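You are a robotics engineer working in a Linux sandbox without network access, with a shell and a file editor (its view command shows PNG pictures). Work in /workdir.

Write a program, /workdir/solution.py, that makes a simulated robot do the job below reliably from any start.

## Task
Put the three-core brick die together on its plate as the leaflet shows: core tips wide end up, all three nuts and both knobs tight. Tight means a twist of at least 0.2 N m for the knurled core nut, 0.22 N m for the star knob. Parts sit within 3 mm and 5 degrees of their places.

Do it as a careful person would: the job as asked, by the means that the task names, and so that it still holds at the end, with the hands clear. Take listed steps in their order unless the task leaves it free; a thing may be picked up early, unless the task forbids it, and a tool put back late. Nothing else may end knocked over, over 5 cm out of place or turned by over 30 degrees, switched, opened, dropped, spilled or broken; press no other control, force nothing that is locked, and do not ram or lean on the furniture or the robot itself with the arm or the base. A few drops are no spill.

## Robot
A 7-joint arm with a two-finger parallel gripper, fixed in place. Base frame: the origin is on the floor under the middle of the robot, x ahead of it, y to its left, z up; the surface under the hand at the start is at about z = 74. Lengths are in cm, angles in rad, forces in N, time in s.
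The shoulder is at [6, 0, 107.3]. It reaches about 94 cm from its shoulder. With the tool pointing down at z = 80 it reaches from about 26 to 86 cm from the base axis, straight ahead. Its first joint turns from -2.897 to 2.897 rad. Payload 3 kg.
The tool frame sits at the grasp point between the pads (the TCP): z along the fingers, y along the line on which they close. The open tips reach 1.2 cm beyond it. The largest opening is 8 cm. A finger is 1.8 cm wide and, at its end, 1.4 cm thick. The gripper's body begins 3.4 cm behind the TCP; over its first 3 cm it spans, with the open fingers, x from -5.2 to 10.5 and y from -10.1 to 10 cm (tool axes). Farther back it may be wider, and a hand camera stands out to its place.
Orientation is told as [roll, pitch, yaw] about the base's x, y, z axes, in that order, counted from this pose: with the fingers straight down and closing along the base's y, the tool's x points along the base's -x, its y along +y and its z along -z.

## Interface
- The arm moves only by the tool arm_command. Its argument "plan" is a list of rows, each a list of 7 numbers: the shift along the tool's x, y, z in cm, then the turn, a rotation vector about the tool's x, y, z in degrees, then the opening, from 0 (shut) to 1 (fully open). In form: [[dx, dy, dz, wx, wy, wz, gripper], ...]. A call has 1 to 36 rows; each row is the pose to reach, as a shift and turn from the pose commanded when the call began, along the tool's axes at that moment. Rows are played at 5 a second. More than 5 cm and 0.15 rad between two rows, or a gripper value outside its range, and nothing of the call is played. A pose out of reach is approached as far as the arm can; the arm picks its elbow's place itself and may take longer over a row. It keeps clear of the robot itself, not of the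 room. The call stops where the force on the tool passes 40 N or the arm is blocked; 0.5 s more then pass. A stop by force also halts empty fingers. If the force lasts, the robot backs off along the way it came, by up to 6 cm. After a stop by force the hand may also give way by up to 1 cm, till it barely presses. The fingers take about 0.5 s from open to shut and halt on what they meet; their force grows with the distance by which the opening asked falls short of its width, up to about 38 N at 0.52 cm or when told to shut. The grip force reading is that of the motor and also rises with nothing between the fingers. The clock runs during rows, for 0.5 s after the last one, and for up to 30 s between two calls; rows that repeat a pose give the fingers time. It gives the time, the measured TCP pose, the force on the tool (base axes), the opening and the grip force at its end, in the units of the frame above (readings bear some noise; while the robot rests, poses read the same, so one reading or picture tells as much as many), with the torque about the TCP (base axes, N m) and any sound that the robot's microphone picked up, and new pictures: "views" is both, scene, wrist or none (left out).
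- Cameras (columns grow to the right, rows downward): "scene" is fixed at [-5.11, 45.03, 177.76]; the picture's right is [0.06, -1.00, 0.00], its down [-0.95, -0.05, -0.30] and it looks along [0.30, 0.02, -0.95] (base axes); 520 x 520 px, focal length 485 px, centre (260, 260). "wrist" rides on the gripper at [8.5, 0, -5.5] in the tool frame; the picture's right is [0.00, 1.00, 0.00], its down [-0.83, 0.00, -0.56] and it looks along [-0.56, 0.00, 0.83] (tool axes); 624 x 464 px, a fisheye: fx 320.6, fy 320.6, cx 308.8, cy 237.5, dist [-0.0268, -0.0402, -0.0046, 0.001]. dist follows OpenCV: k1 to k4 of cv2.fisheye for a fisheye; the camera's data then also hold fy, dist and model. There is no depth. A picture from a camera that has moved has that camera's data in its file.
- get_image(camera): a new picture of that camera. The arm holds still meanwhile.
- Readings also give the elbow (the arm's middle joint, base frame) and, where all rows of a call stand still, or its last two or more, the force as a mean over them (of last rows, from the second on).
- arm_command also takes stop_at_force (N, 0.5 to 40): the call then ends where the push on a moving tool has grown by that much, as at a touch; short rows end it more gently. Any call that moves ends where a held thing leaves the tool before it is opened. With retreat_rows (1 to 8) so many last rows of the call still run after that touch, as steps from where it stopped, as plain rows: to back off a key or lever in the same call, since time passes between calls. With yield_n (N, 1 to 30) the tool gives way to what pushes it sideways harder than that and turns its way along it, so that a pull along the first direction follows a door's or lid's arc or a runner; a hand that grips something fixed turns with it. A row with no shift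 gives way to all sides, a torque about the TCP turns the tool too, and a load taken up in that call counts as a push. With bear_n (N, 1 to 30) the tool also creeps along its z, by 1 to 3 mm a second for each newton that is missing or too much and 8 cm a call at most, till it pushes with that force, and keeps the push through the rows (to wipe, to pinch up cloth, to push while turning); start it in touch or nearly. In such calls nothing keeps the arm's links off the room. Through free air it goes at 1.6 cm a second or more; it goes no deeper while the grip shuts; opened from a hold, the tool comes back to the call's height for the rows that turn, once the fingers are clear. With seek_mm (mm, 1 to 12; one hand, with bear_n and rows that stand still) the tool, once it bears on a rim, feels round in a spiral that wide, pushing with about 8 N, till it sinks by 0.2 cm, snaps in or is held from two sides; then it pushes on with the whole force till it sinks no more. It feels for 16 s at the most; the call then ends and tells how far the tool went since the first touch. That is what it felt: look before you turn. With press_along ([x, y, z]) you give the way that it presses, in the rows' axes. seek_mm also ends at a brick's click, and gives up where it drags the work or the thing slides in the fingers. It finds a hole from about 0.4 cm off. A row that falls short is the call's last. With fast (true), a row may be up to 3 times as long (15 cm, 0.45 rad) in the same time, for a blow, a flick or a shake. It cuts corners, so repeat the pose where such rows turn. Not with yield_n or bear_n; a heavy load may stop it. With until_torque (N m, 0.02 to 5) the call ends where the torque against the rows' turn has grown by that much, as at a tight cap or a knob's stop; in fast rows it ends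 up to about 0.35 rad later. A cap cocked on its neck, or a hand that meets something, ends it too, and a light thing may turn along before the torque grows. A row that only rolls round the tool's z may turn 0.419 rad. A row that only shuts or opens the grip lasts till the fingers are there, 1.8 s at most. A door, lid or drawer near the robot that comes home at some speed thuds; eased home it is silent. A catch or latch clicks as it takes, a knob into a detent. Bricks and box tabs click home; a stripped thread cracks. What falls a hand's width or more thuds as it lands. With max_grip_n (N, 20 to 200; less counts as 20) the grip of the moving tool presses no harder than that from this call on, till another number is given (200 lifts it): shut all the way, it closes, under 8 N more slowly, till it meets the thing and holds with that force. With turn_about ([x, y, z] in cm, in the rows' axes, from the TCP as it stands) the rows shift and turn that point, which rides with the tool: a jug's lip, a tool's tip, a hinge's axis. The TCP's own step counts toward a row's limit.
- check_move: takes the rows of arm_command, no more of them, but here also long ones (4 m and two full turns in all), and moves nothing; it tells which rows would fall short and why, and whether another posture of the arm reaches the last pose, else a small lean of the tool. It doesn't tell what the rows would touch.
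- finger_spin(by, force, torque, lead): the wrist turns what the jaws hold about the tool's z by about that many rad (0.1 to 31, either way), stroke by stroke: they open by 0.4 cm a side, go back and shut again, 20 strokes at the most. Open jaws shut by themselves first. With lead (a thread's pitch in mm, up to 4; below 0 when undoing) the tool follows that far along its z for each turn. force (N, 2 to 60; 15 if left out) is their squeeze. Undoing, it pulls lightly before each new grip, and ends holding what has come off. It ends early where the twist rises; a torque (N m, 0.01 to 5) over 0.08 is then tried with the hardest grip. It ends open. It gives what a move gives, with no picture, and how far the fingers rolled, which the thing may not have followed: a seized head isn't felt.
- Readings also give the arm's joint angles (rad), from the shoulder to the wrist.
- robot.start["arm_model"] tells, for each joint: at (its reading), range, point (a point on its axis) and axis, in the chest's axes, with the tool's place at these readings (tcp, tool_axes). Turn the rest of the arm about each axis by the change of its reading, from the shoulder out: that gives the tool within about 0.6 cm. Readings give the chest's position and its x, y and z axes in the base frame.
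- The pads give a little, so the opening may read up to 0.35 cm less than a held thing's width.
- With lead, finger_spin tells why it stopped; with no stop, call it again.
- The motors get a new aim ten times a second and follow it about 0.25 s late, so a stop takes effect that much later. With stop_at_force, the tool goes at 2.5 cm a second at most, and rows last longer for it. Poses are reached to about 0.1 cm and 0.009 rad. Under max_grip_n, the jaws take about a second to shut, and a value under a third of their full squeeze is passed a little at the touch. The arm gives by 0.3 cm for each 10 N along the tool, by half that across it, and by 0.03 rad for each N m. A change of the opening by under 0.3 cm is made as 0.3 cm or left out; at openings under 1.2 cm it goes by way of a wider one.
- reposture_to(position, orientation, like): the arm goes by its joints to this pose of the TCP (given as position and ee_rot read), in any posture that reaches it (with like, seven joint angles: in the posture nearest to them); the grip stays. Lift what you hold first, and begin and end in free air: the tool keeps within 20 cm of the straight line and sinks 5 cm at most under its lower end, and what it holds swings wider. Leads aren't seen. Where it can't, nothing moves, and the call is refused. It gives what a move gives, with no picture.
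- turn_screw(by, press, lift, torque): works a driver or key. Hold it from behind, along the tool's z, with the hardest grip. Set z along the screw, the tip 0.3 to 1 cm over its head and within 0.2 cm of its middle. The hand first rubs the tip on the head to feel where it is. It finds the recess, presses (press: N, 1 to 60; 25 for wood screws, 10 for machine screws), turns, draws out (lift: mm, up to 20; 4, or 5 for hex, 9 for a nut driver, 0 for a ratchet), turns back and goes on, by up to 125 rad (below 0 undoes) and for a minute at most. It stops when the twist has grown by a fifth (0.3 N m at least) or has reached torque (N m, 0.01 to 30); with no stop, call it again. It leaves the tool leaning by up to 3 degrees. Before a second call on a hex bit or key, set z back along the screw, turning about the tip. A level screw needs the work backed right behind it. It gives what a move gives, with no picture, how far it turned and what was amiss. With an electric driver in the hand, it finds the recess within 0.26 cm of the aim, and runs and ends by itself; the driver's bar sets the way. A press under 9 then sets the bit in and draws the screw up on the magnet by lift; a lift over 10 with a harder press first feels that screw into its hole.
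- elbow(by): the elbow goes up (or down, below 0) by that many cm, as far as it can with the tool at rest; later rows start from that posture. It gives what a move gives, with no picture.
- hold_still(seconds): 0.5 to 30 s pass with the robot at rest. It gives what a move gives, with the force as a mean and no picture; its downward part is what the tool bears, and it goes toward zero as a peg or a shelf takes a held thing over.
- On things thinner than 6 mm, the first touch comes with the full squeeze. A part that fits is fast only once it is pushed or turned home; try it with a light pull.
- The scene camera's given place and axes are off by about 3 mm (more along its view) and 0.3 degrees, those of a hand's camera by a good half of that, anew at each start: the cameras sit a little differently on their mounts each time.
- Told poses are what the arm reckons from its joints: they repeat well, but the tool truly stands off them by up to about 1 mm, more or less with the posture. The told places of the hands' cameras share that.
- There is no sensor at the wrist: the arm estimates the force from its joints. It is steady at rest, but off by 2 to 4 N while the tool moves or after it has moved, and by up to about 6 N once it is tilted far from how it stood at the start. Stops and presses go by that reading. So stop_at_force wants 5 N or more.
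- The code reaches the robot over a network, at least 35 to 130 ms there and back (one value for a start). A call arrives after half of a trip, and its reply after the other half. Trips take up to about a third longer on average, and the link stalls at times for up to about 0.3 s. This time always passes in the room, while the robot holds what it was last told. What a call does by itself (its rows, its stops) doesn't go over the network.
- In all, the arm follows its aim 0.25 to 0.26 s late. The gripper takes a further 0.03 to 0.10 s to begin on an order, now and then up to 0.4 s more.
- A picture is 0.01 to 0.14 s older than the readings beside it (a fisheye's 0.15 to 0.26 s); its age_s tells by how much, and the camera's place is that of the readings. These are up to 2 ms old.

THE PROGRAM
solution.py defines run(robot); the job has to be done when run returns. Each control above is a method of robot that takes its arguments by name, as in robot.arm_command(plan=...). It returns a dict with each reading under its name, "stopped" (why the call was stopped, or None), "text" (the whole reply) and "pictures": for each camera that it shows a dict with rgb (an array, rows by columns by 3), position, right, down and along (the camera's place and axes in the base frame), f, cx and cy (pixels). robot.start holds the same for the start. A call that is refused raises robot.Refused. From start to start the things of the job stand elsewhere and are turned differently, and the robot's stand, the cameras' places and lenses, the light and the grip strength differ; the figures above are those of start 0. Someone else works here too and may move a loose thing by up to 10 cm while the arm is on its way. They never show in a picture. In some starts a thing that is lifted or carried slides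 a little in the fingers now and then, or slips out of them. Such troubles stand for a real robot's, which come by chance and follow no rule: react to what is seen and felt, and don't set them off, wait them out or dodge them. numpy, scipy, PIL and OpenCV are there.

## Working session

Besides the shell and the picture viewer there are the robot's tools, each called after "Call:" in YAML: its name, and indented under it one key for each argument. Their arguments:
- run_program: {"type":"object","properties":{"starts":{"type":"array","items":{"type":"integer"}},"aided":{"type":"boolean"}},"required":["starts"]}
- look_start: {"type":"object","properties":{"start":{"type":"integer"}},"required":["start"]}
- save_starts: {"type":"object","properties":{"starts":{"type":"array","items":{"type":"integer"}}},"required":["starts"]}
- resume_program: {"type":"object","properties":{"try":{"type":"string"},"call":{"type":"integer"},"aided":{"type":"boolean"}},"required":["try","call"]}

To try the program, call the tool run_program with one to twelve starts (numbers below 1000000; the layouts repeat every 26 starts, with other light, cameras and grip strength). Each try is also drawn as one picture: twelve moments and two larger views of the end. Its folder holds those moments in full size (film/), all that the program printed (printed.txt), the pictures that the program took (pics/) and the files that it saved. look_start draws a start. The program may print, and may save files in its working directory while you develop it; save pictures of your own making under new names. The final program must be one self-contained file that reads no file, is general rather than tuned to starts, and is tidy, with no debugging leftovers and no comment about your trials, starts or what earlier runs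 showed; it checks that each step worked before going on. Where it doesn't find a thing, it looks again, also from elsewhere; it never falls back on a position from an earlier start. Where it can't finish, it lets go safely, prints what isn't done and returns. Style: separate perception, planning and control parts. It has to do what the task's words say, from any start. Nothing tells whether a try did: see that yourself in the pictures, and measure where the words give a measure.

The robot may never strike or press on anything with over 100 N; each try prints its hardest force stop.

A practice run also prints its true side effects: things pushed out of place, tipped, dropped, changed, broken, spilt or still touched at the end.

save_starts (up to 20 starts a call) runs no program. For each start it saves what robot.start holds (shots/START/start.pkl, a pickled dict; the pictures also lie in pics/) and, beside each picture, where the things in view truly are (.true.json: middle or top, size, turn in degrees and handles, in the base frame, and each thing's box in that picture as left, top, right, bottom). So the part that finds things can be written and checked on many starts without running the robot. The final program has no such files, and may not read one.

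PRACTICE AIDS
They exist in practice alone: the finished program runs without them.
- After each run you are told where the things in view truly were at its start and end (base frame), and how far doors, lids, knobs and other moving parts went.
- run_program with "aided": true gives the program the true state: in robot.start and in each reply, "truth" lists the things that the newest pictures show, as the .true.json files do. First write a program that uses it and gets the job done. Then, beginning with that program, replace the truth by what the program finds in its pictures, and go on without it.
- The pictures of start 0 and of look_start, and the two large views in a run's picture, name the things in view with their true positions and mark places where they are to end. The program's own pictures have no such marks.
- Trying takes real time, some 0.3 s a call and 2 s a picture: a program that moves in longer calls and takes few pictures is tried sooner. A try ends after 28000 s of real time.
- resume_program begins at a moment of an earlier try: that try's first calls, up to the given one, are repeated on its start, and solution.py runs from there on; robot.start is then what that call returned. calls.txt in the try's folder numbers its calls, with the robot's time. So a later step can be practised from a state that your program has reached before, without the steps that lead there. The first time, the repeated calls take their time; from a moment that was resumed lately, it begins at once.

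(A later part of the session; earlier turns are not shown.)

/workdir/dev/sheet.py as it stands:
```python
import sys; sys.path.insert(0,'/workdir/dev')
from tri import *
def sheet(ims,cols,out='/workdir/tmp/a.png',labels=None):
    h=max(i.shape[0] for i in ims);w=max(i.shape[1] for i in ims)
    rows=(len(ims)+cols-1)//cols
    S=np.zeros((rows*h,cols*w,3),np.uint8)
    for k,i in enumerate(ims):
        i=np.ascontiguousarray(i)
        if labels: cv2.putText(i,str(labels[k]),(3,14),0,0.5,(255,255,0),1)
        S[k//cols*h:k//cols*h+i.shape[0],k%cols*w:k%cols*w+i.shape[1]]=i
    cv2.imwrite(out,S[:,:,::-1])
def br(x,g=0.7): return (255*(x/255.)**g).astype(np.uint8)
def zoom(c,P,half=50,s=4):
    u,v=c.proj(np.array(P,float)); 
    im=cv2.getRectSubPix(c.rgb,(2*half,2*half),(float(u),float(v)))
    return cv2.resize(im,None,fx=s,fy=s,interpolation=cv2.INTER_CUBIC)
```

```bash
cd /workdir; cat src/35_search* src/40_bench* src/25_kit*
```

```text
# =============================================================================
# Perception: finding things
# =============================================================================

UNKNOWN = np.float32(0.3)
LEAST_SCORE, DOUBTFUL_SCORE, SURE_SCORE = 0.36, 0.48, 0.55


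class Thing:
    """A part, the plate or the leaflet at a pose, with the score of the evidence for it."""

    def __init__(self, kind, place, score=0.0):
        if kind.reversible and place[2, 2] < -0.5:
            place = place @ pose(2 * kind.middle, turn(ON_HEAD))
        self.kind, self.pose, self.score = kind, place, score

    @property
    def place(self):
        return apply(self.pose, self.kind.middle)

    @property
    def model(self):
        return self.kind.shape, self.pose

    @property
    def rest(self):
        return self.kind.rests[self.kind.angles_to_rests(self.pose[2, :3]).argmin()]

    @property
    def footing(self):
        """The level frame on the table under the thing's middle, from which its rest is counted."""
        rest = self.rest
        axis = 2 if rest.lying else 0
        yaw = azimuth(self.pose[:3, axis]) - azimuth(rest.pose[:3, axis])
        return flat_pose(*self.place[:2], TABLE_Z, yaw)


def ramp(values, zero, one):
    return ((values - zero) / (one - zero)).clip(0, 1).astype(np.float32)


def colour_maps(view):
    """How well each pixel fits each colour of the kit, judged against the wooden table."""
    logs = np.log(view.image + 4)
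    warm, red = logs[..., 0] - logs[..., 2], logs[..., 0] - logs[..., 1]
    wood = (warm > 0.2) & (warm < 1.0) & (red > 0.06) & (red < 0.45) & (logs[..., 0] > 3.5)
    if wood.any():
        warm, red = warm - np.median(warm[wood]), red - np.median(red[wood])
    light = logs.mean(axis=2)
    around = cv2.medianBlur(view.image.mean(axis=2).astype(np.uint8), 31)
    relative = light - np.log(around + 4.0)
    yellow = warm - 2.2 * red
    grey = ramp(warm, -0.15, -0.33) * ramp(warm, -1.0, -0.8) * ramp(red, 0.1, 0.0)
    glare = ramp(view.image.max(axis=2), 200, 230) * ramp(red, -0.05, -0.12)
    return {
        "wood": (np.abs(warm) < 0.17) & (np.abs(red) < 0.08) & wood,
        "grey": np.maximum(grey * ramp(yellow, 0.35, 0.2), glare),
        "black": np.maximum(grey * ramp(relative, 0.5, 0.2), ramp(relative, -0.2, -0.5)),
        "blue": ramp(warm, -0.7, -0.95),
        "red": ramp(red, 0.15, 0.3) * ramp(yellow, 0.0, -0.15),
        "brass": np.maximum.reduce([ramp(yellow, 0.1, 0.25) * ramp(red, 0.2, 0.1),
                                    ramp(warm, 0.35, 0.55) * ramp(yellow, -0.2, 0.0), 0.8 * glare]),
    }


def table_outline(view):
    """Points round the largest stretch of bare table that the view shows near the camera."""
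    wood = cv2.medianBlur(colour_maps(view)["wood"].astype(np.uint8), 7)
    contours, _ = cv2.findContours(cv2.erode(wood, np.ones((7, 7))), cv2.RETR_EXTERNAL, cv2.CHAIN_APPROX_NONE)
    if not contours:
        return []
    points = view.on_level(max(contours, key=cv2.contourArea)[::5, 0], TABLE_Z)
    return [point[:2] for point in points if distance(point, view.eye) < view.eye[2] - TABLE_Z]


def probes(rest):
    """Points on a thing's top, and groups of points just outside it."""
    length, width = rest.size[:2] / 2
    if rest.kind is PLATE:
        xs, ys = np.linspace(-1, 1, 9), np.linspace(-1, 1, 5)

        def frame(x, y):
            return [[(x * t, s * y) for t in xs] for s in (-1, 1)] + \
                   [[(s * x, y * t) for t in ys] for s in (-1, 1)]

        inside = sum(frame(16.0, 8.1) + frame(13.6, 6.8), [])
        return np.array(inside), [np.array(group) for group in frame(18, 10) + frame(11.2, 4.4)]
    if rest.kind is LEAFLET:
        rows = [np.array([(x, y) for x in np.linspace(1 - length, length - 1, 11)])
                for y in (-0.8, 0.5, 1.5)]
        ends = [np.array([(s * (length + d), 0.5) for d in (0.8, 2)]) for s in (-1, 1)]
        return np.vstack(rows[1:]), rows[:1] + ends
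    if rest.kind.round:
        circle = np.array([heading(k * math.pi / 6)[:2] for k in range(12)])
        inner, outer = min(length, width), math.hypot(length, width * rest.lying)
        inside = np.vstack([circle * (inner - 0.3), circle[::2] * (inner / 2 + 0.1)])
        return inside, np.split(circle * (outer + 0.45), 4)
    xs = np.linspace(0.4 - length, length - 0.4, 9)
    inside = np.array([(x, s * max(width - 0.4, 0.2)) for x in xs for s in (-1, 1)])
    sides = [np.array([(x, s * (width + 0.6)) for x in xs]) for s in (-1, 1)]
    ends = [np.array([(s * (length + d), 0) for d in (0.6, 1.0)]) for s in (-1, 1)]
    return inside, sides + ends


def colour_peaks(view, likeness, rest, centre, radius, limit):
    """The places and headings at which a thing's outline best matches the colours."""
    kind = rest.kind
    step = 0.2 if kind.round else 0.35 if kind in PARTS else 0.6
    inside, outside = probes(rest)
    pad = int((math.hypot(*rest.size[:2]) / 2 + 2) / step)
    half = int(radius / step)
    axis = np.arange(-half - pad, half + pad + 1) * step
    xs, ys = np.meshgrid(centre[0] + axis, centre[1] + axis, indexing="ij")

    def plane(share):
        pixels = view.project(np.stack([xs, ys, np.full_like(xs, TABLE_Z + share * rest.size[2])], axis=-1))
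        values = np.where(view.in_frame(pixels), view.sample(pixels, likeness), UNKNOWN)
        return cv2.GaussianBlur(values, (0, 0), 0.5)

    def at(values, point, spin):
        i, j = np.round(spin @ point / step).astype(int) + pad
        return values[i:i + 2 * half + 1, j:j + 2 * half + 1]

    top, bottom = map(plane, (0.6, 0.3) if kind.round and rest.lying else (1, 0))
    body, beside = 0.75 * top + 0.25 * bottom, np.minimum(top, bottom)
    best = np.full((2 * half + 1,) * 2, -1, np.float32)
    yaws = np.zeros_like(best)
    for yaw in [0] if kind.round else np.arange(0, kind.period, 1.6 * step / max(rest.size)):
        spin = turn((0, 0, yaw))[:2, :2]
        groups = [sum(at(beside, p, spin) for p in group) / len(group) for group in outside]
        score = sum(at(body, p, spin) for p in inside) / len(inside)
        score -= 0.7 * sum(groups) / len(groups) + 0.3 * np.maximum.reduce(groups)
        yaws[score > best] = yaw
        best = np.maximum(best, score)
    window = np.ones((int(1.2 / step) | 1,) * 2, np.uint8)
    peaks = np.argwhere(((best >= cv2.dilate(best, window)) & (best > 0.3))[1:-1, 1:-1]) + 1
    things = []
    for i, j in sorted(map(tuple, peaks), key=lambda peak: -best[peak])[:20 * limit]:
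        footing = flat_pose(xs[i + pad, j + pad], ys[i + pad, j + pad], TABLE_Z, yaws[i, j])
        thing = Thing(kind, footing @ rest.pose)
        if len(things) < limit and not any(overlap(thing, other) for other in things):
            things.append(thing)
    return things


def overlap(first, second):
    """Whether the middle of either thing lies within the other, unless it is on top of it."""
    if distance(first.place, second.place) > max(first.kind.size + second.kind.size) \
            or abs(first.place[2] - second.place[2]) > (first.rest.size[2] + second.rest.size[2]) / 2 - 0.4:
        return False
    return any((np.abs(apply(inverse(a.footing), b.place)) < a.rest.size / 2 + 0.3)[:2].all()
               for a, b in ((first, second), (second, first)))


def best_fit(view, thing, moves, freedom, others, reaches):
    """The best of the fits that begin at the thing moved by each twist, in a level frame at its middle."""
    frame = pose(thing.place, thing.footing[:3, :3])
    fits = [fit_pose([view], thing.kind.shape, frame @ from_twist(move) @ inverse(frame) @ thing.pose,
                     np.array(freedom), others, reaches, frame @ from_twist(move)) for move in moves]
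    return max(fits, key=lambda fit: fit.support)


def refine(view, thing, others, slack):
    """Fits a thing that lies on the table, trying the shifts and turns that its colours leave open."""
    kind, rest = thing.kind, thing.rest
    scale = view.focal[0] / np.linalg.norm(thing.place - view.eye)
    reach = float(np.clip(0.8 * slack * scale, 2, 10))
    reaches = (reach, max(2, 0.6 * reach), max(2, 0.35 * reach), 2)
    freedom = [slack, slack, *((0.3, 0.005, 0.005) if kind is PLATE else (0.03, 0, 0)), 0.2 * bool(rest.period)]
    if slack < 0.5:
        return best_fit(view, thing, [np.zeros(6)], freedom, others, reaches)
    yaws = np.arange(0, rest.period - 0.01, 0.35 if kind.round else math.pi) if rest.period else [0]
    sideways = [0] if kind.round and rest.period else [0, -slack, slack]
    fit = best_fit(view, thing, [(0, y, 0, 0, 0, yaw) for y in sideways for yaw in yaws], freedom, others, reaches)
    if 0.3 < fit.support < 0.9:
        lengthways = [-1, 1] if kind.round or kind is PLATE else [-3.6, -2.4, -1.2, 1.2, 2.4, 3.6]
        moves = [(x * slack, 0, 0, 0, 0, 0) for x in lengthways]
        other = best_fit(view, Thing(kind, fit.pose), moves, freedom, others, reaches)
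        fit = other if other.support > fit.support + 0.02 else fit
    return fit


def refine_propped(view, fit, kind, others):
    """Fits anew a part that may lie on or against other things, raised and tilted."""
    freedom, reaches = (0.6, 0.6, 0.6, 0.2, 0.2 if kind.round else 0.08, 0.2), (12, 8, 5, 3, 2, 2)
    thing = Thing(kind, fit.pose)
    sight = apply(inverse(thing.footing), view.eye)
    tilts = [(0, 0), (0.4, 0), (-0.4, 0)] + ([(0, 0.4), (0, -0.4)] if kind.round else [])
    moves = [(*(sight * lift / sight[2]), *tilt, 0) for lift in (0.3, 1.1, 2.2, 3.0) for tilt in tilts]
    if not kind.round:
        moves += [(*(sight * lift / sight[2]), 0, side * 2 * lift / kind.size[0], 0)
                  for lift in (0.6, 1.1, 1.6) for side in (-1, 1)]
    propped = best_fit(view, thing, moves, freedom, others, reaches)
    moves = [(x, 0, 0, 0, 0, 0) for x in ((0,) if kind.round else (0, -1, 1, -2, 2))]
    propped = best_fit(view, Thing(kind, propped.pose), moves, freedom, others, reaches[1:])
    lowest = apply(propped.pose, kind.corners)[:, 2].min() - TABLE_Z
    return propped if -0.25 < lowest < 3.5 and propped.support > max(0.55, fit.support + 0.12) else fit


def outline_contrast(fit, shape, likeness, clear):
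    """By how much better the colours match just inside a fitted outline than just outside it."""
    edges, back = fit.edges[0], inverse(fit.pose)
    view = edges.view
    scale = view.focal[0] / np.linalg.norm(apply(fit.pose, edges.local) - view.eye, axis=1)
    step = (0.25 * scale).clip(1.8)[:, None] * edges.normals
    pixels = np.vstack([edges.pixels + step, edges.pixels - step])
    inside = shape.hides(apply(back, view.eye), apply(back, view.eye + 300 * view.rays(pixels)), 0.0)
    values, weights = view.sample(pixels, likeness), view.sample(pixels, clear.astype(np.float32))
    within, without = (((values * weights)[side].sum() + 2 * UNKNOWN) / (weights[side].sum() + 2)
                       for side in (inside, ~inside))
    return float(within - without)


def detect(view, kinds, centre, radius, others=(), known=(), fallen=()):
    """The things of these kinds within radius of centre, best first; known ones get a bonus.

    Things of the kinds in fallen may lie in any way, all others stand upright on the table.
    """
    colours, clear = colour_maps(view), view.clear_pixels(others, TABLE_Z)
    guesses = [(thing, 0.3, 0.1) for thing in known if distance(thing.place, centre) < radius]
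    for kind in kinds:
        likeness = np.where(clear, colours[kind.colour], UNKNOWN)
        for rest in kind.rests if kind in fallen else [kind.upright]:
            peaks = colour_peaks(view, likeness, rest, centre, radius, 8)
            guesses += [(thing, 0.6, -0.03 * bool(rest.regrips)) for thing in peaks]

    def scored(kind, fit, bonus):
        if fit.count < 15:
            return Thing(kind, fit.pose)
        contrast = outline_contrast(fit, kind.shape, colours[kind.colour], clear)
        seen = share_seen(view, Thing(kind, fit.pose), others)
        return Thing(kind, fit.pose, fit.support * min(1.0, 1.25 * contrast) * min(1.0, 2 * seen) ** 2 + bonus)

    fits = [(thing.kind, refine(view, thing, others, slack), bonus) for thing, slack, bonus in guesses]
    found = [scored(*fit) for fit in fits]
    for thing, (kind, fit, bonus) in zip(list(found), fits):
        rivals = [other for other in found if other.score > 0.72 and other.kind.colour == kind.colour]
        if kind in fallen and thing.score > 0.15 and not any(overlap(thing, rival) for rival in rivals):
            found.append(scored(kind, refine_propped(view, fit, kind, others), bonus - 0.05))
    kept = []
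    for thing in sorted(found, key=lambda thing: -thing.score):
        if thing.score > LEAST_SCORE and not any(overlap(thing, other) for other in kept):
            kept.append(thing)
    return kept


def detect_leaflet(view, plate):
    """The leaflet's foot behind the plate, or None."""
    clear = view.clear_pixels([plate.model], TABLE_Z)
    likeness = np.where(clear, colour_maps(view)["grey"], UNKNOWN)
    peaks = colour_peaks(view, likeness, LEAFLET.upright, apply(plate.pose, (0, 22, 0)), 15, 5)
    facing = [peak for peak in peaks if peak.pose[:3, 1] @ plate.pose[:3, 1] > 0.8]
    return facing[0] if facing else None


def block_surface(low, high, step):
    axes = [np.linspace(a, b, 2 + int((b - a) / step)) for a, b in zip(low, high)]
    points = np.array(np.meshgrid(*axes)).reshape(3, -1).T
    return points[((points == low) | (points == high)).any(axis=1)]


@lru_cache(maxsize=None)
def part_points(kind):
    if kind.round:
        return kind.corners
    return np.vstack([block_surface(hull.min(axis=0), hull.max(axis=0), 0.8) for hull in kind.shape.hulls])


def share_seen(view, thing, others):
    return view.sees(apply(thing.pose, part_points(thing.kind)), others).mean()


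def fit_in_hand(view, kind, in_hand):
    """How a held part sits in the jaws: as believed, unless the picture shows that it has slid."""
    spins = [flat_pose(0, 0, 0, yaw) for yaw in ((0, -0.35, 0.35) if kind is KNOB else (0,))]
    swivel = 0.2 if kind is KNOB else 0.03 if kind is BRIDGE else 0.0 if kind.round else 0.003

    def best(slides, freedom, reaches):
        starts = [view.tool @ from_twist((x, 0, z, 0, pitch, 0)) @ in_hand @ spin
                  for x, z, pitch in slides for spin in spins]
        fits = [fit_pose([view], kind.shape, start, np.array([*freedom, swivel]), (), reaches, view.tool)
                for start in starts]
        return max(fits, key=lambda fit: fit.support)

    fit = best([(0, 0, 0)], (0.02, 0.03, 0.02, 0.005, 0.005), (4, 3, 2, 2))
    note('      in hand', kind.name, 'firm %.2f' % fit.support, tw(inverse(view.tool) @ fit.pose @ inverse(in_hand)))  #dev
    for slides in (product([0], (0, 0.3, 0.6), (0, -0.08, 0.08)),
                   product((-1.2, -0.6, 0, 0.6, 1.2), (0, 0.4, 0.8), (0, -0.2, 0.2))):
        loose = best(slides, (0.15, 0.03, 0.3, 0.01, 0.05), (8, 5, 3, 2, 2))
        if loose.support > fit.support + 0.1: note('      SLID %.2f>%.2f' % (fit.support, loose.support), tw(inverse(view.tool) @ loose.pose @ inverse(in_hand)))  #dev
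        fit = loose if loose.support > fit.support + 0.1 else fit
        if fit.support > (0.6 if kind.round else 0.8):
            break
    return fit


def fit_on_seat(view, kind, home, guide, others):
    """The best fit of a part at the pose home, or else caught higher up on the guides there."""
    freedom = np.array([0.08, 0.08, 0.3, 0.005, 0.005, 0.2 if kind is KNOB else 0.003])
    spins = (0, -0.35, 0.35) if kind is KNOB else (0,)

    def best(starts):
        fits = [fit_pose([view], kind.shape, home @ start @ flat_pose(0, 0, 0, spin), freedom, others)
                for start in starts for spin in spins]
        return max(fits, key=lambda fit: fit.support * (fit.count >= 15))

    fit = best([np.eye(4)])
    if fit.support > 0.7:
        return fit
    slants = (0,) if kind.round else (0, -1, 1)
    caught = best([from_twist((0, 0, z, 0, 2 * slant * z / kind.size[0], 0))
                   for z in np.arange(0.4, guide, 0.4) for slant in slants])
    return caught if caught.support > fit.support + 0.15 else fit


# =============================================================================
# Planning: the leaflet's steps and what stands on the bench
# =============================================================================

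THREAD_START = 0.8


@dataclass(eq=False)
class Seat:
    """A part's place on the plate.

    On its way down the part passes guides that reach guide above the seat, and keeps
    aside by dodge until it is past the post. It comes to a stop thread above the
    seat, and is screwed home from there.
    """
    kind: Kind
    pose: np.ndarray
    guide: float
    thread: float = 0.0
    dodge: tuple = (0.0, 0.0, 0.0)


def leaflet_steps():
    z = PLATE_HEIGHT - NOTCH_DEPTH
    rod_top, stud_top = z + ROD_TOP, PLATE_HEIGHT + STUD_HEIGHT
    seats = [Seat(BRIDGE, flat_pose(0, 0, z), NOTCH_DEPTH)]
    z += BRIDGE.size[2]
    for kind, thread in ((SLEEVE, 0), (TIP, 0), (NUT, THREAD_START)):
        seats += [Seat(kind, flat_pose(x, 0, z), rod_top - z, thread) for x in (-CORE_PITCH, 0, CORE_PITCH)]
        z += kind.size[2]
    z, sides = PLATE_HEIGHT, (1, -1)
    seats += [Seat(SHORT_LINER, flat_pose(s * LINER_X, t * WALL_Y, z), STUD_HEIGHT, dodge=(0.2 * s, 0, 0))
              for t in sides for s in sides]
    seats += [Seat(LONG_LINER, flat_pose(s * WALL_X, 0, z, math.pi / 2), CORNER_PIN_HEIGHT) for s in sides]
    z += LONG_LINER.size[2]
    seats += [Seat(CLAMP, flat_pose(0, t * WALL_Y, z), stud_top - z) for t in sides]
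    z += CLAMP.size[2]
    seats += [Seat(KNOB, flat_pose(0, t * WALL_Y, z), stud_top - z, THREAD_START) for t in sides]
    return seats


class Bench:
    """The plate with the seats that are filled, the leaflet, and the loose parts last seen.

    Parts of the kinds in fallen may lie in any of their rests; failures holds the
    tool poses that did not work out in the present step.
    """

    def __init__(self, plate, leaflet):
        self.plate, self.leaflet = plate, leaflet
        self.open_seats, self.filled_seats = leaflet_steps(), []
        self.loose, self.fallen, self.failures = [], set(), []
        self.table = apply(plate.pose, PLATE.corners)[:, :2]

    def fill(self, seat):
        self.open_seats.remove(seat)
        self.filled_seats.append(seat)
        self.failures = []

    def assembly(self):
        """The plate and all that is mounted on it, as one shape."""
        shape = Shape()
        shape.add_shape(PLATE.shape, np.eye(4))
        for seat in self.filled_seats:
            shape.add_shape(seat.kind.shape, seat.pose)
        return shape

    def fixtures(self):
        return [(self.assembly(), self.plate.pose), self.leaflet.model]

    def models(self, without=None):
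        return self.fixtures() + [thing.model for thing in self.loose if thing is not without]

    def wanted(self, kind):
        return sum(seat.kind is kind for seat in self.open_seats)

    def of_kind(self, kind):
        return [thing for thing in self.loose if thing.kind is kind]

    def candidates(self):
        """The loose parts for the next seat; one that is on its guides already rules out all others."""
        seat = self.open_seats[0]
        things, place = self.of_kind(seat.kind), apply(self.plate.pose, seat.pose[:3, 3])
        return [thing for thing in things if distance(thing.place, place) < 0.6] or things

    def sure_of(self, kind):
        return sum(thing.score > SURE_SCORE for thing in self.of_kind(kind))

    def nearest(self, kind, place, within):
        near = [thing for thing in self.of_kind(kind) if distance(thing.place, place) < within]
        return min(near, key=lambda thing: distance(thing.place, place), default=None)

    def tallest_loose(self):
        """The height that a part may have which has been moved without being seen."""
        return max([seat.kind.size[2] for seat in self.open_seats], default=0)

    def failures_like(self, tool):
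        return sum(np.abs(tool - failure)[:2].max() < 0.4 for failure in self.failures)

    def on_open_table(self, thing):
        """Whether a thing is outside the plate and well inside the table's edge."""
        ends = apply(thing.footing, [(side * thing.rest.size[0] / 2, 0, 0) for side in (-1, 1)])
        inside = min(cv2.pointPolygonTest(self.table, (float(x), float(y)), True) for x, y, _ in ends)
        return inside > (6 if thing.kind.round else 2) and not overlap(thing, self.plate)

    def update(self, view, centre, radius):
        """Replaces what was known about the parts around centre by what the view shows."""
        fixtures = self.fixtures()
        found = detect(view, list(filter(self.wanted, PARTS)), centre, radius, fixtures, self.loose, self.fallen)
        unseen = [old for old in self.loose if distance(old.place, centre) > radius - 1
                  or share_seen(view, old, self.models(without=old)) < 0.5]
        found = [new for new in found if new.score > 0.65 and share_seen(view, new, fixtures) > 0.5
                 or not any(overlap(new, old) for old in unseen)]
        self.loose = found + [old for old in unseen if not any(overlap(new, old) for new in found)]
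        self.table = cv2.convexHull(np.array([*self.table, *table_outline(view)], np.float32))[:, 0]


@dataclass(eq=False)
class Kind:
    """One sort of part: its model, its body's size, and how it is gripped.

    The TCP is at the height grip_z of an upright part and at one of turn_z of a
    fallen one. A reversible part is the same upside down.
    """
    name: str
    shape: Shape
    colour: str
    size: tuple
    period: float = math.pi
    grip_z: float = 0.0
    turn_z: tuple = ()
    reversible: bool = False
    tumbles: tuple = ()

    def __post_init__(self):
        self.round = self.size[0] == self.size[1]
        self.middle = np.array([0, 0, self.size[2] / 2])
        self.corners = np.vstack(self.shape.hulls) if self.round else \
            self.middle + np.array(list(product((-0.5, 0.5), repeat=3))) * self.size
        self.upright = Rest(self, (0, 0, 0), regrips=0, settle=0.45 if self.round else 0.2)
        self.rests = [self.upright] + [Rest(self, *tumble) for tumble in self.tumbles]

    def angles_to_rests(self, ups):
        """The angles between directions of the part's own and the one that is up in each rest."""
        x, y, z = np.atleast_2d(ups).T
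        x, y = (0 * x, np.hypot(x, y)) if self.round else (abs(x), abs(y))
        folded = np.c_[x, y, abs(z) if self.reversible else z]
        return np.arccos((folded @ np.array([rest.up for rest in self.rests]).T).clip(-1, 1))


class Rest:
    """A way to lie on a level surface, reached from upright by a turn.

    A part that is let go within the angle settle of it falls into it, and has to
    be gripped and turned regrips times to get upright again.
    """

    def __init__(self, kind, rotation_vector, regrips, settle):
        rotation = turn(rotation_vector)
        self.kind, self.up, self.regrips, self.settle = kind, rotation[2], regrips, settle
        corners = kind.corners @ rotation.T
        low, high = corners.min(axis=0), corners.max(axis=0)
        self.size = high - low
        self.pose = pose(-np.r_[(low + high)[:2] / 2, low[2]], rotation)
        self.lying = abs(self.up[2]) < 0.9
        self.period = kind.period if not self.lying else math.pi if kind.reversible else 2 * math.pi


ON_SIDE, ON_HEAD, ON_END = (math.pi / 2, 0, 0), (math.pi, 0, 0), (0, -math.pi / 2, 0)
ON_CONE = (math.atan2(1.0, 0.6), 0, 0)
ROD_WIDTH = 0.8

PLATE = Kind("plate", plate_shape(), "grey", (34, 18, PLATE_HEIGHT))
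LEAFLET = Kind("leaflet", leaflet_shape(44), "grey", (42, 1, 0), period=2 * math.pi)
BRIDGE = Kind("core bridge", bar_shape(29, 1.6, 1.2, rods=(-CORE_PITCH, 0, CORE_PITCH)),
              "grey", (29, 1.6, 1.2), grip_z=4.6, turn_z=(4.6,), tumbles=[(ON_SIDE, 1, 0.1)])
SLEEVE = Kind("core sleeve", round_shape([(0, 0.9), (1.8, 0.9)], 0.44),
              "black", (1.8, 1.8, 1.8), period=0, grip_z=2.0, turn_z=(0.4, 0.9, 1.4),
              reversible=True, tumbles=[(ON_SIDE, 1, 0.3)])
TIP = Kind("core tip", round_shape([(0, 1.1), (1.0, 1.7), (2.12, 1.7), (2.2, 1.62)], 0.44),
           "grey", (3.4, 3.4, 2.2), period=0, grip_z=1.9, turn_z=(1.2, 1.6),
           tumbles=[(ON_CONE, 1, 0.2), (ON_SIDE, 1, 0.3), (ON_HEAD, 2, 0.4)])
NUT = Kind("core nut", round_shape([(0, 1.32), (1.3, 1.32)], 0.42),
           "brass", (2.65, 2.65, 1.3), period=0, grip_z=1.35, turn_z=(0.15, 0.65, 1.15),
           reversible=True, tumbles=[(ON_SIDE, 1, 0.1)])
SHORT_LINER = Kind("short liner", bar_shape(11.9, 1.8, 3, [(-DOWEL_SPAN, 0.35), (DOWEL_SPAN, 0.35)]),
                   "grey", (11.9, 1.8, 3), grip_z=2.7, turn_z=(0.8, 1.5, 2.2),
                   reversible=True, tumbles=[(ON_SIDE, 2, 0.2), (ON_END, 1, 0.015)])
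LONG_LINER = Kind("long liner", bar_shape(15.6, 1.8, 3, [(-WALL_Y, 0.35), (WALL_Y, 0.35)]),
                  "grey", (15.6, 1.8, 3), grip_z=2.7, turn_z=(0.8, 1.5, 2.2),
                  reversible=True, tumbles=[(ON_SIDE, 2, 0.2), (ON_END, 1, 0.015)])
CLAMP = Kind("clamp bar", bar_shape(29, 1.8, 1, [(-WALL_X, 0.35), (0, 0.45), (WALL_X, 0.35)]),
             "blue", (29, 1.8, 1), grip_z=1.35, reversible=True)
KNOB = Kind("star knob", knob_shape(), "red", (3.4, 3.4, 1.6), period=math.pi / 3, grip_z=1.5,
            turn_z=(0.6, 1.0, 1.5), tumbles=[(ON_SIDE, 1, 0.2), (ON_HEAD, 2, 0.4)])
PARTS = (BRIDGE, SLEEVE, TIP, NUT, SHORT_LINER, LONG_LINER, CLAMP, KNOB)
```

```bash
cd /workdir; cat src/30_vision*; cat dev/devtail.py dev/dbg.py dev/x8.py dev/x11.py dev/lg.sh; ls runs | tail -20
```

```text
# =============================================================================
# Perception: pictures and edge fitting
# =============================================================================

CAMERA_MOUNT = pose((8.505, 0.0, -5.375), turn((0, -0.5978, 0)) @ turn((0, 0, math.pi / 2)))
FISHEYE_LIMIT = 1.0


class View:
    """A picture with its camera; for the wrist camera also the tool that carries it."""

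    def __init__(self, picture, opening=None, mount_error=None):
        self.rgb = picture["rgb"]
        self.focal = np.array([picture["f"], picture.get("fy", picture["f"])])
        self.centre = np.array([picture["cx"], picture["cy"]])
        self.dist = picture.get("dist")
        axes = np.array([picture["right"], picture["down"], picture["along"]], float).T
        self.told = pose(picture["position"], Rotation.from_matrix(axes).as_matrix())
        self.tool = None if opening is None else self.told @ inverse(CAMERA_MOUNT)
        self.hand = [] if opening is None else [(hand_shape(opening), self.tool)]
        self.image = cv2.GaussianBlur(self.rgb.astype(np.float32), (0, 0), 0.6)
        self.correct(np.zeros(6) if mount_error is None else mount_error)

    def correct(self, mount_error):
        self.pose = self.told @ from_twist(mount_error)
        self.eye = self.pose[:3, 3]

    def _stretch(self, angle):
        square = angle * angle
        k = self.dist
        return 1 + square * (k[0] + square * (k[1] + square * (k[2] + square * k[3])))

    def project(self, points):
        local = (np.asarray(points, float) - self.eye) @ self.pose[:3, :3]
        if self.dist is None:
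            scale = 1 / np.maximum(local[..., 2], 1e-3)
        else:
            radius = np.hypot(local[..., 0], local[..., 1]) + 1e-9
            angle = np.arctan2(radius, local[..., 2]).clip(max=1.3)
            scale = angle * self._stretch(angle) / radius
        return local[..., :2] * scale[..., None] * self.focal + self.centre

    def rays(self, pixels):
        plane = (np.asarray(pixels, float) - self.centre) / self.focal
        radius = np.linalg.norm(plane, axis=-1, keepdims=True) + 1e-9
        if self.dist is None:
            angle = np.arctan(radius)
        else:
            angle = radius
            for _ in range(12):
                angle = (radius / self._stretch(angle)).clip(max=1.3)
        local = np.concatenate([plane / radius * np.sin(angle), np.cos(angle)], axis=-1)
        return local @ self.pose[:3, :3].T

    def in_frame(self, pixels, border=4):
        size = np.array(self.rgb.shape[1::-1])
        inside = ((pixels > border) & (pixels < size - 1 - border)).all(axis=-1)
        if self.dist is not None:
            radius = np.linalg.norm(pixels - self.centre, axis=-1)
            inside &= radius < FISHEYE_LIMIT * self._stretch(FISHEYE_LIMIT) * self.focal[0] - border
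        return inside

    def sees(self, points, others=(), margin=0.1):
        """Which points are in the picture and behind neither the hand nor the other things."""
        seen = self.in_frame(self.project(points))
        for shape, place in [*self.hand, *others]:
            back = inverse(place)
            seen[seen] = ~shape.hides(apply(back, self.eye), apply(back, points[seen]), margin)
        return seen

    def on_level(self, pixels, z):
        """Where the rays of these pixels come down to the height z."""
        rays = self.rays(pixels)
        return self.eye + rays * (z - self.eye[2]) / rays[..., 2:].clip(max=-0.05)

    def clear_pixels(self, others, floor):
        """A mask of the pixels that show the floor level, not the hand or one of the others."""
        rows, columns = self.rgb.shape[:2]
        pixels = np.stack(np.meshgrid(np.arange(1.5, columns, 4), np.arange(1.5, rows, 4)), axis=-1)
        seen = self.sees(self.on_level(pixels.reshape(-1, 2), floor), others, margin=0.0)
        return cv2.resize(seen.reshape(pixels.shape[:2]).astype(np.float32), (columns, rows)) > 0.5

    def sample(self, pixels, image=None):
        pixels = np.asarray(pixels, np.float32)
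        rows = pixels.reshape(-1, pixels.shape[-2], 2)
        image = self.image if image is None else image
        values = cv2.remap(image, rows, None, cv2.INTER_LINEAR, borderMode=cv2.BORDER_REPLICATE)
        return values.reshape(pixels.shape[:-1] + image.shape[2:])


@dataclass
class Edges:
    """Model edge points in one view, with the picture's edges that were found beside them."""
    view: View
    local: np.ndarray
    pixels: np.ndarray
    normals: np.ndarray
    offsets: np.ndarray = None
    strength: np.ndarray = None

    def misses(self, place):
        """The distances in pixels to the found edges, and their slopes by the points' shifts."""
        world = apply(place, self.local)
        pixels = self.view.project(world)
        slopes = [((self.view.project(world + 0.01 * axis) - pixels) * self.normals).sum(1) / 0.01
                  for axis in np.eye(3)]
        return ((pixels - self.pixels) * self.normals).sum(1) - self.offsets, np.array(slopes).T


def visible_edges(view, shape, place, others=()):
    eye = apply(inverse(place), view.eye)
    local, tangents = shape.edges_from(eye)
    world = apply(place, local)
    pixels = view.project(world)
    along = (view.project(apply(place, local + 0.01 * tangents)) - pixels) / 0.01
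    scale = view.focal[0] / np.linalg.norm(world - view.eye, axis=1)
    keep = (np.linalg.norm(along, axis=1) > 0.25 * scale) & ~shape.hides(eye, local, -0.02)
    keep[keep] = view.sees(world[keep], others)
    along = unit(along[keep])
    return Edges(view, local[keep], pixels[keep], np.c_[-along[:, 1], along[:, 0]])


def match_edges(view, shape, place, others, reach):
    """Looks across each visible model edge for the nearest clear step in colour."""
    edges = visible_edges(view, shape, place, others)
    if not len(edges.local):
        edges.offsets = edges.strength = np.zeros(0)
        return edges
    steps = np.arange(-reach - 1.5, reach + 1.75, 0.5)
    across = edges.pixels[:, None] + steps[:, None] * edges.normals[:, None]
    along = edges.normals[:, None, ::-1] * (1, -1)
    profile = sum(view.sample(across + k * along) for k in (-1, 0, 1)) / 3
    slope = np.linalg.norm(profile[:, 2:] - profile[:, :-2], axis=2)
    before, here, after = slope[:, :-2], slope[:, 1:-1], slope[:, 2:]
    contrast = here / (profile[:, 2:-2].mean(axis=2) + 40)
    closeness = np.exp(-0.5 * (steps[2:-2] / (0.7 * reach)) ** 2)
    merit = np.sqrt(contrast.clip(max=0.4)) * closeness * ((here >= before) & (here > after))
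    pick = np.arange(len(merit)), merit.argmax(axis=1)
    curve = (2 * here - before - after)[pick].clip(1e-6)
    edges.offsets = steps[2:-2][pick[1]] + (0.25 * (after - before)[pick] / curve).clip(-0.25, 0.25)
    edges.strength = ((contrast[pick] - 0.03) / 0.07).clip(0, 1) * (merit[pick] > 0)
    return edges


def robust_weights(edges, misses, reach):
    return edges.strength / (1 + (misses / (0.25 * reach)) ** 2) ** 2


def by_twist(slopes, points, frame):
    """Turns slopes by point shifts into slopes by a twist of frame that carries the points."""
    return np.c_[slopes @ frame[:3, :3], np.cross(points - frame[:3, 3], slopes) @ frame[:3, :3]]


@dataclass
class Fit:
    """A fitted pose, the share of its visible edges that was found, and its uncertainty."""
    pose: np.ndarray
    support: float
    count: int
    spread: np.ndarray
    edges: list


def fit_pose(views, shape, start, freedom, others=(), reaches=(8, 5, 3, 2, 2), frame=None):
    """Fits a pose to the views. freedom says how far it may go along and about each axis."""
    frame = start if frame is None else frame
    inner = inverse(frame) @ start
    prior = np.diag(1 / np.maximum(freedom, 1e-5) ** 2)
    twist = np.zeros(6)
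    for reach in reaches:
        place = frame @ from_twist(twist) @ inner
        matches = [match_edges(view, shape, place, others, reach) for view in views]
        for _ in range(3):
            moved = frame @ from_twist(twist)
            normal, pull = prior.copy(), -prior @ twist
            for edges in matches:
                misses, slopes = edges.misses(moved @ inner)
                rows = by_twist(slopes, apply(moved @ inner, edges.local), moved)
                weighted = rows.T * robust_weights(edges, misses, reach)
                normal += weighted @ rows
                pull -= weighted @ misses
            twist += np.linalg.solve(normal, pull)
    place = frame @ from_twist(twist) @ inner
    matches = [match_edges(view, shape, place, others, 2) for view in views]
    found = np.concatenate([edges.strength * (np.abs(edges.offsets) < 1.0) for edges in matches])
    support = float(found.mean()) if len(found) else 0.0
    return Fit(place, support, len(found), np.sqrt(np.diag(np.linalg.inv(normal))), matches)


def calibrate_mount(views, shape, place, others=()):
    """Finds how the wrist camera sits on its mount from views of one thing at several headings."""
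    freedom = np.array([2, 2, 0.05, 0.001, 0.001, 0.1, 0.2, 0.2, 0.2, 0.004, 0.004, 0.004])
    prior = np.diag(10 / freedom ** 2)
    state = np.zeros(12)
    for reach in (8, 6, 4, 3, 2, 2):
        current = place @ from_twist(state[:6])
        matches = [match_edges(view, shape, current, others, reach) for view in views]
        for _ in range(3):
            current = place @ from_twist(state[:6])
            normal, pull = prior.copy(), -prior @ state
            for edges in matches:
                misses, slopes = edges.misses(current)
                world = apply(current, edges.local)
                rows = np.c_[by_twist(slopes, world, current),
                             -by_twist(slopes, world, edges.view.pose)]
                weighted = rows.T * robust_weights(edges, misses, reach)
                normal += weighted @ rows
                pull -= weighted @ misses
            state += np.linalg.solve(normal, pull)
            for view in views:
                view.correct(state[6:])
    return state[6:], place @ from_twist(state[:6])




import pickle
np.set_printoptions(precision=2, suppress=True, linewidth=200)
_LOG, _N = [], [0]
def note(*a):
    line = ' '.join(str(x) for x in a)
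    with open('log.txt', 'a') as f: f.write(line + '\n')
    if 'slipped at' in line: print(line)
def tw(m):
    return '[' + ' '.join('%.0f' % v for v in to_twist(m) * [100, 100, 100, 1000, 1000, 1000]) + ']'
def keep(view, arm):
    _N[0] += 1
    pic = dict(arm.reply['pictures']['wrist']); pic['rgb'] = cv2.imencode('.png', pic['rgb'])[1].tobytes()
    pickle.dump({'pic': pic, 'width': arm.width, 'err': arm.mount_error, 'truth': arm.reply.get('truth')}, open('v%03d.pkl' % _N[0], 'wb'))
    note('      (v%03d)' % _N[0])
    if _N[0] > 190: raise Stuck('dev cap')
def dev_skip(job):
    pass
def dev_hook(job, plan):
    pass
def dev_tight(job, kind, home):
    pass
import sys,glob,pickle,json,os
sys.path.insert(0,'/workdir/dev')
from sheet import sheet, br
_src=''.join(open(f).read() for f in sorted(glob.glob('/workdir/src/[0-9]*.py')))
exec(compile(_src,'sol','exec'),globals())
np.set_printoptions(precision=3,suppress=True,linewidth=170)
def ld(f,err=None):
    z=pickle.load(open(f,'rb')); return View(z['reply']['pictures']['wrist'],z['last']['gripper_width'],err)
def overlay(view,matches,s=2,box=None,g=0.7):
    im=cv2.resize(br(view.rgb,g),None,fx=s,fy=s,interpolation=cv2.INTER_CUBIC)
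    for e in matches:
        if e.view is not view: continue
        for k,p in enumerate(e.pixels):
            ok=e.offsets is None or (abs(e.offsets[k])<1 and e.strength[k]>0.5)
            q=np.round(((p+.5)*s-.5)*16).astype(int)
            cv2.circle(im,tuple(int(v) for v in q),16,(0,255,0) if ok else (255,0,255),-1,cv2.LINE_AA,4)
    if box is not None:
        x0,y0,x1,y1=[int(max(0,v)*s) for v in box]; im=im[y0:y1,x0:x1]
    return im
def crop(view,matches,P,half=60,s=3,g=0.7):
    u,v=view.project(np.array(P,float)); u=min(max(u,half),view.rgb.shape[1]-half); v=min(max(v,half),view.rgb.shape[0]-half)
    return overlay(view,matches,s,(int(u)-half,int(v)-half,int(u)+half,int(v)+half),g)
def note(*a): print(*a)
def tw(m): return '[' + ' '.join('%.0f' % v for v in to_twist(m) * [100, 100, 100, 1000, 1000, 1000]) + ']'
def lv(d,n):
    z=pickle.load(open(f'/workdir/runs/{d}/v{n:03d}.pkl','rb')); p=z['pic']; p['rgb']=cv2.imdecode(np.frombuffer(p['rgb'],np.uint8),1)
    v=View(p,z['width'],z['err']); v.truth=z['truth']; return v
NM={'knurled core nut':'core nut'}
def plate_of(d):
    for l in open(f'/workdir/runs/{d}/log.txt'):
        if l.startswith('leaflet'):
            lf=np.array(l.split('[')[1].split(']')[0].split(),float)/[100,100,100,1000,1000,1000]
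            P=from_twist(np.array(l.split('plate [')[1].split(']')[0].split(),float)); return P,P@from_twist(lf)
def show(v,th,fx=(),g=0.7):
    im=br(v.rgb,g).copy()
    for x in th:
        for p in visible_edges(v,*x.model,fx).pixels: im[int(round(p[1])),int(round(p[0]))]=(255,0,255)
        u=v.project(x.place).astype(int); cv2.putText(im,x.kind.name.replace('core ','')[:3]+'%.0f'%(100*x.score)+'*'*x.kind.rests.index(x.rest),(int(u[0])+8,int(u[1])),0,0.45,(0,255,0),1)
    return im
def vs_truth(v,x):
    c=[(np.linalg.norm(x.place[:2]-t['centre'][:2]),t) for t in v.truth or [] if NM.get(t['name'],t['name'])==x.kind.name]
    return min(c,key=lambda a:a[0])[0] if c else -1
import re,time
def after(d,text,k=0,nth=0):
    L=open(f'/workdir/runs/{d}/log.txt').read(); i=-1
    for _ in range(nth+1): i=L.index(text,i+1)
    return int(re.findall(r'\(v(\d+)\)',L[i:])[k]) if k>=0 else int(re.findall(r'\(v(\d+)\)',L[:i])[k])
def look(cases,R0=16,cols=3):
    ims=[]
    for d,n,kinds in cases:
        v=lv(d,n); P,L=plate_of(d); fx=[(PLATE.shape,P),(LEAFLET.shape,L)]
        c=v.on_level(v.centre,TABLE_Z); R=27 if v.eye[2]>100 else R0
        t0=time.time(); th=detect(v,PARTS,c,R,fx,(),kinds)
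        print(d,n,'%.0fs'%(time.time()-t0),[(x.kind.name[-6:],x.kind.rests.index(x.rest),round(float(x.score),2),round(float(x.place[2]),1),round(float(vs_truth(v,x)),2)) for x in th if x.kind in kinds])
        ims.append(show(v,th,fx))
    sheet(ims,cols)
def bench_of(d,upto,fallen=()):
    P,L=plate_of(d); b=Bench(Thing(PLATE,P),Thing(LEAFLET,L)); b.fallen=set(fallen)
    for n in upto:
        v=lv(d,n); b.update(v,v.on_level(v.centre,TABLE_Z),27 if v.eye[2]>100 else 16)
    return b

_DROPPED = set()
ORDER = (BRIDGE, SLEEVE, TIP, NUT, SHORT_LINER, LONG_LINER, KNOB)
def x_work(self):
    self.survey()
    for kind in ORDER:
        note(kind.name, '[', 't', self.arm.reply['time'])
        seat = [s for s in self.bench.open_seats if s.kind is kind][0]
        self.bench.failures = []; setback = None
        for _ in range(5):
            try:
                if isinstance(setback, Slipped): self.look_for_lost(seat)
                elif setback and not self.held:
                    self.arm.rise(LOOK_HEIGHT); self.bench.update(self.arm.look(), self.arm.tool[:3, 3], 13)
                if not self.held: self.fetch(kind)
                if kind is BRIDGE:
                    self.insert(seat); self.let_go(); self.arm.rise(7); self.bench.fill(seat)
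                else: self.put_aside()
                break
            except Setback as s:
                note('SETBACK', s); setback = s
            except Stuck as s:
                note('SETBACK STUCK', s); break
        if self.held: return
Job.work = x_work
_ph = plan_handling
def plan_handling(bench, things, hand_yaw):
    odd = [t for t in things if t.rest is not t.kind.upright and t.score > 0.45]
    return _ph(bench, odd or things, hand_yaw)
def dev_hook(job, plan):
    kind, arm = job.held, job.arm
    if kind in _DROPPED or plan.regrips: return
    _DROPPED.add(kind)
    flip = int(arm.reply['time'] * 10) % 2 and kind in (TIP, KNOB)
    relief = Relief(job.bench.models(), 4.0)
    body = np.vstack([hand_points(6), apply(job.in_hand, part_points(kind))])
    best = None
    for x, y, t in product(range(-42, 46, 3), range(-20, 16, 3), (0, 0.8, 1.5, -0.8)):
        p = apply(job.bench.plate.pose, (x, y, 0))
        if not 40 < distance(p, SHOULDER) < 70 or (abs(x) < 20 and abs(y) < 12): continue
        lean, roll = (1.6, 0) if flip else (1.25, 0) if kind.round or kind is BRIDGE else (0, 0.75)
        goal = hand_pose(p, bearing(p) + t, lean, roll)
        goal = raised(goal, 0.4 - relief.clearance(apply(goal, body)))
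        low = relief.clearance(apply(goal @ job.in_hand, part_points(kind)) * (1, 1, 0) + (0, 0, TABLE_Z))
        if spare_reach(goal) < 2 or not job.bench.on_open_table(Thing(kind, flat_pose(*p, bearing(p) + t))): continue
        c = goal[2, 3] - 3 * low + 0.02 * distance(p, arm.tool[:3, 3])
        if best is None or c < best[0]: best = c, goal
    job.travel(best[1]); note('   X drop')
    arm.open(arm.width + 2)
    job.travel(hand_pose(best[1][:3, 3] + (0, 0, 8), arm.yaw))
    raise Slipped('dropped for the test')

def dev_skip(job):
    for seat in job.bench.open_seats:
        if seat.thread:
            seat.pose = raised(seat.pose, seat.thread); seat.guide -= seat.thread; seat.thread = 0
#!/bin/bash
# compact one-line-per-part log
python - "$@" <<'P'
import sys,re
for d in sys.argv[1:]:
    print('==',d); out=''
    for l in open(f'/workdir/runs/{d}/log.txt'):
        l=l.rstrip(); s=l.strip()
        if l[0]!=' ' and ' t ' in l and not l.startswith('SETBACK'):
            print(out); out=l.split('[')[0].replace('core ','').replace(' liner','L').strip()+' t'+l.split(' t ')[-1].split('.')[0]+':'
        elif s.startswith('SLID'): out+=' SLID('+s[5:]+')'
        elif s.startswith('down'): out+=' d'+s.split()[1]
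        elif s.startswith('felt'): out+=' f'+s.split()[1]
        elif s.startswith('sits'): out+=' s'+s.split()[1]
        elif s.startswith('spin'): out+=' sp%.0f'%float(s.split()[2])+('T' if 'rose' in s else '('+s[-8:-4]+')' if 'N m' in s else '')
        elif s.startswith('twist'): out+=' tw%s@%s%s'%(s.split()[1][1:],s.split()[2],s.split()[-1][0])
        elif s.startswith('Grip') and ' regrips 0' not in s: out+=' G(rest%s,%s)'%(s.split('rest ')[1][0],s.split('regrips ')[1][0])
        elif s.startswith('Push'): out+=' PUSH'
        elif s.startswith('aside'): out+=' ASIDE'+s.split('rest ')[1][0]
        elif s.startswith('seen None'): out+=' MOVED'
        elif s.startswith('SETBACK'): out+=' !'+s[8:70]
        elif '40 N' in s or 'passed its' in s: out+=' F40'
        elif s.startswith('slipped'): out+=' SLIP'
        elif s.startswith('survey'): out+=' S'
        elif s.startswith('X'): out+=' {'+s[2:]+'}'
    print(out)
P
014_start14
015_start27
015_start28
015_start30
015_start42
016_start28
017_start27
017_start34
017_start35
017_start42
018_start1
018_start27
018_start35
018_start4
019_start1
019_start19
019_start4
019_start8
020_start8
021_start8
```

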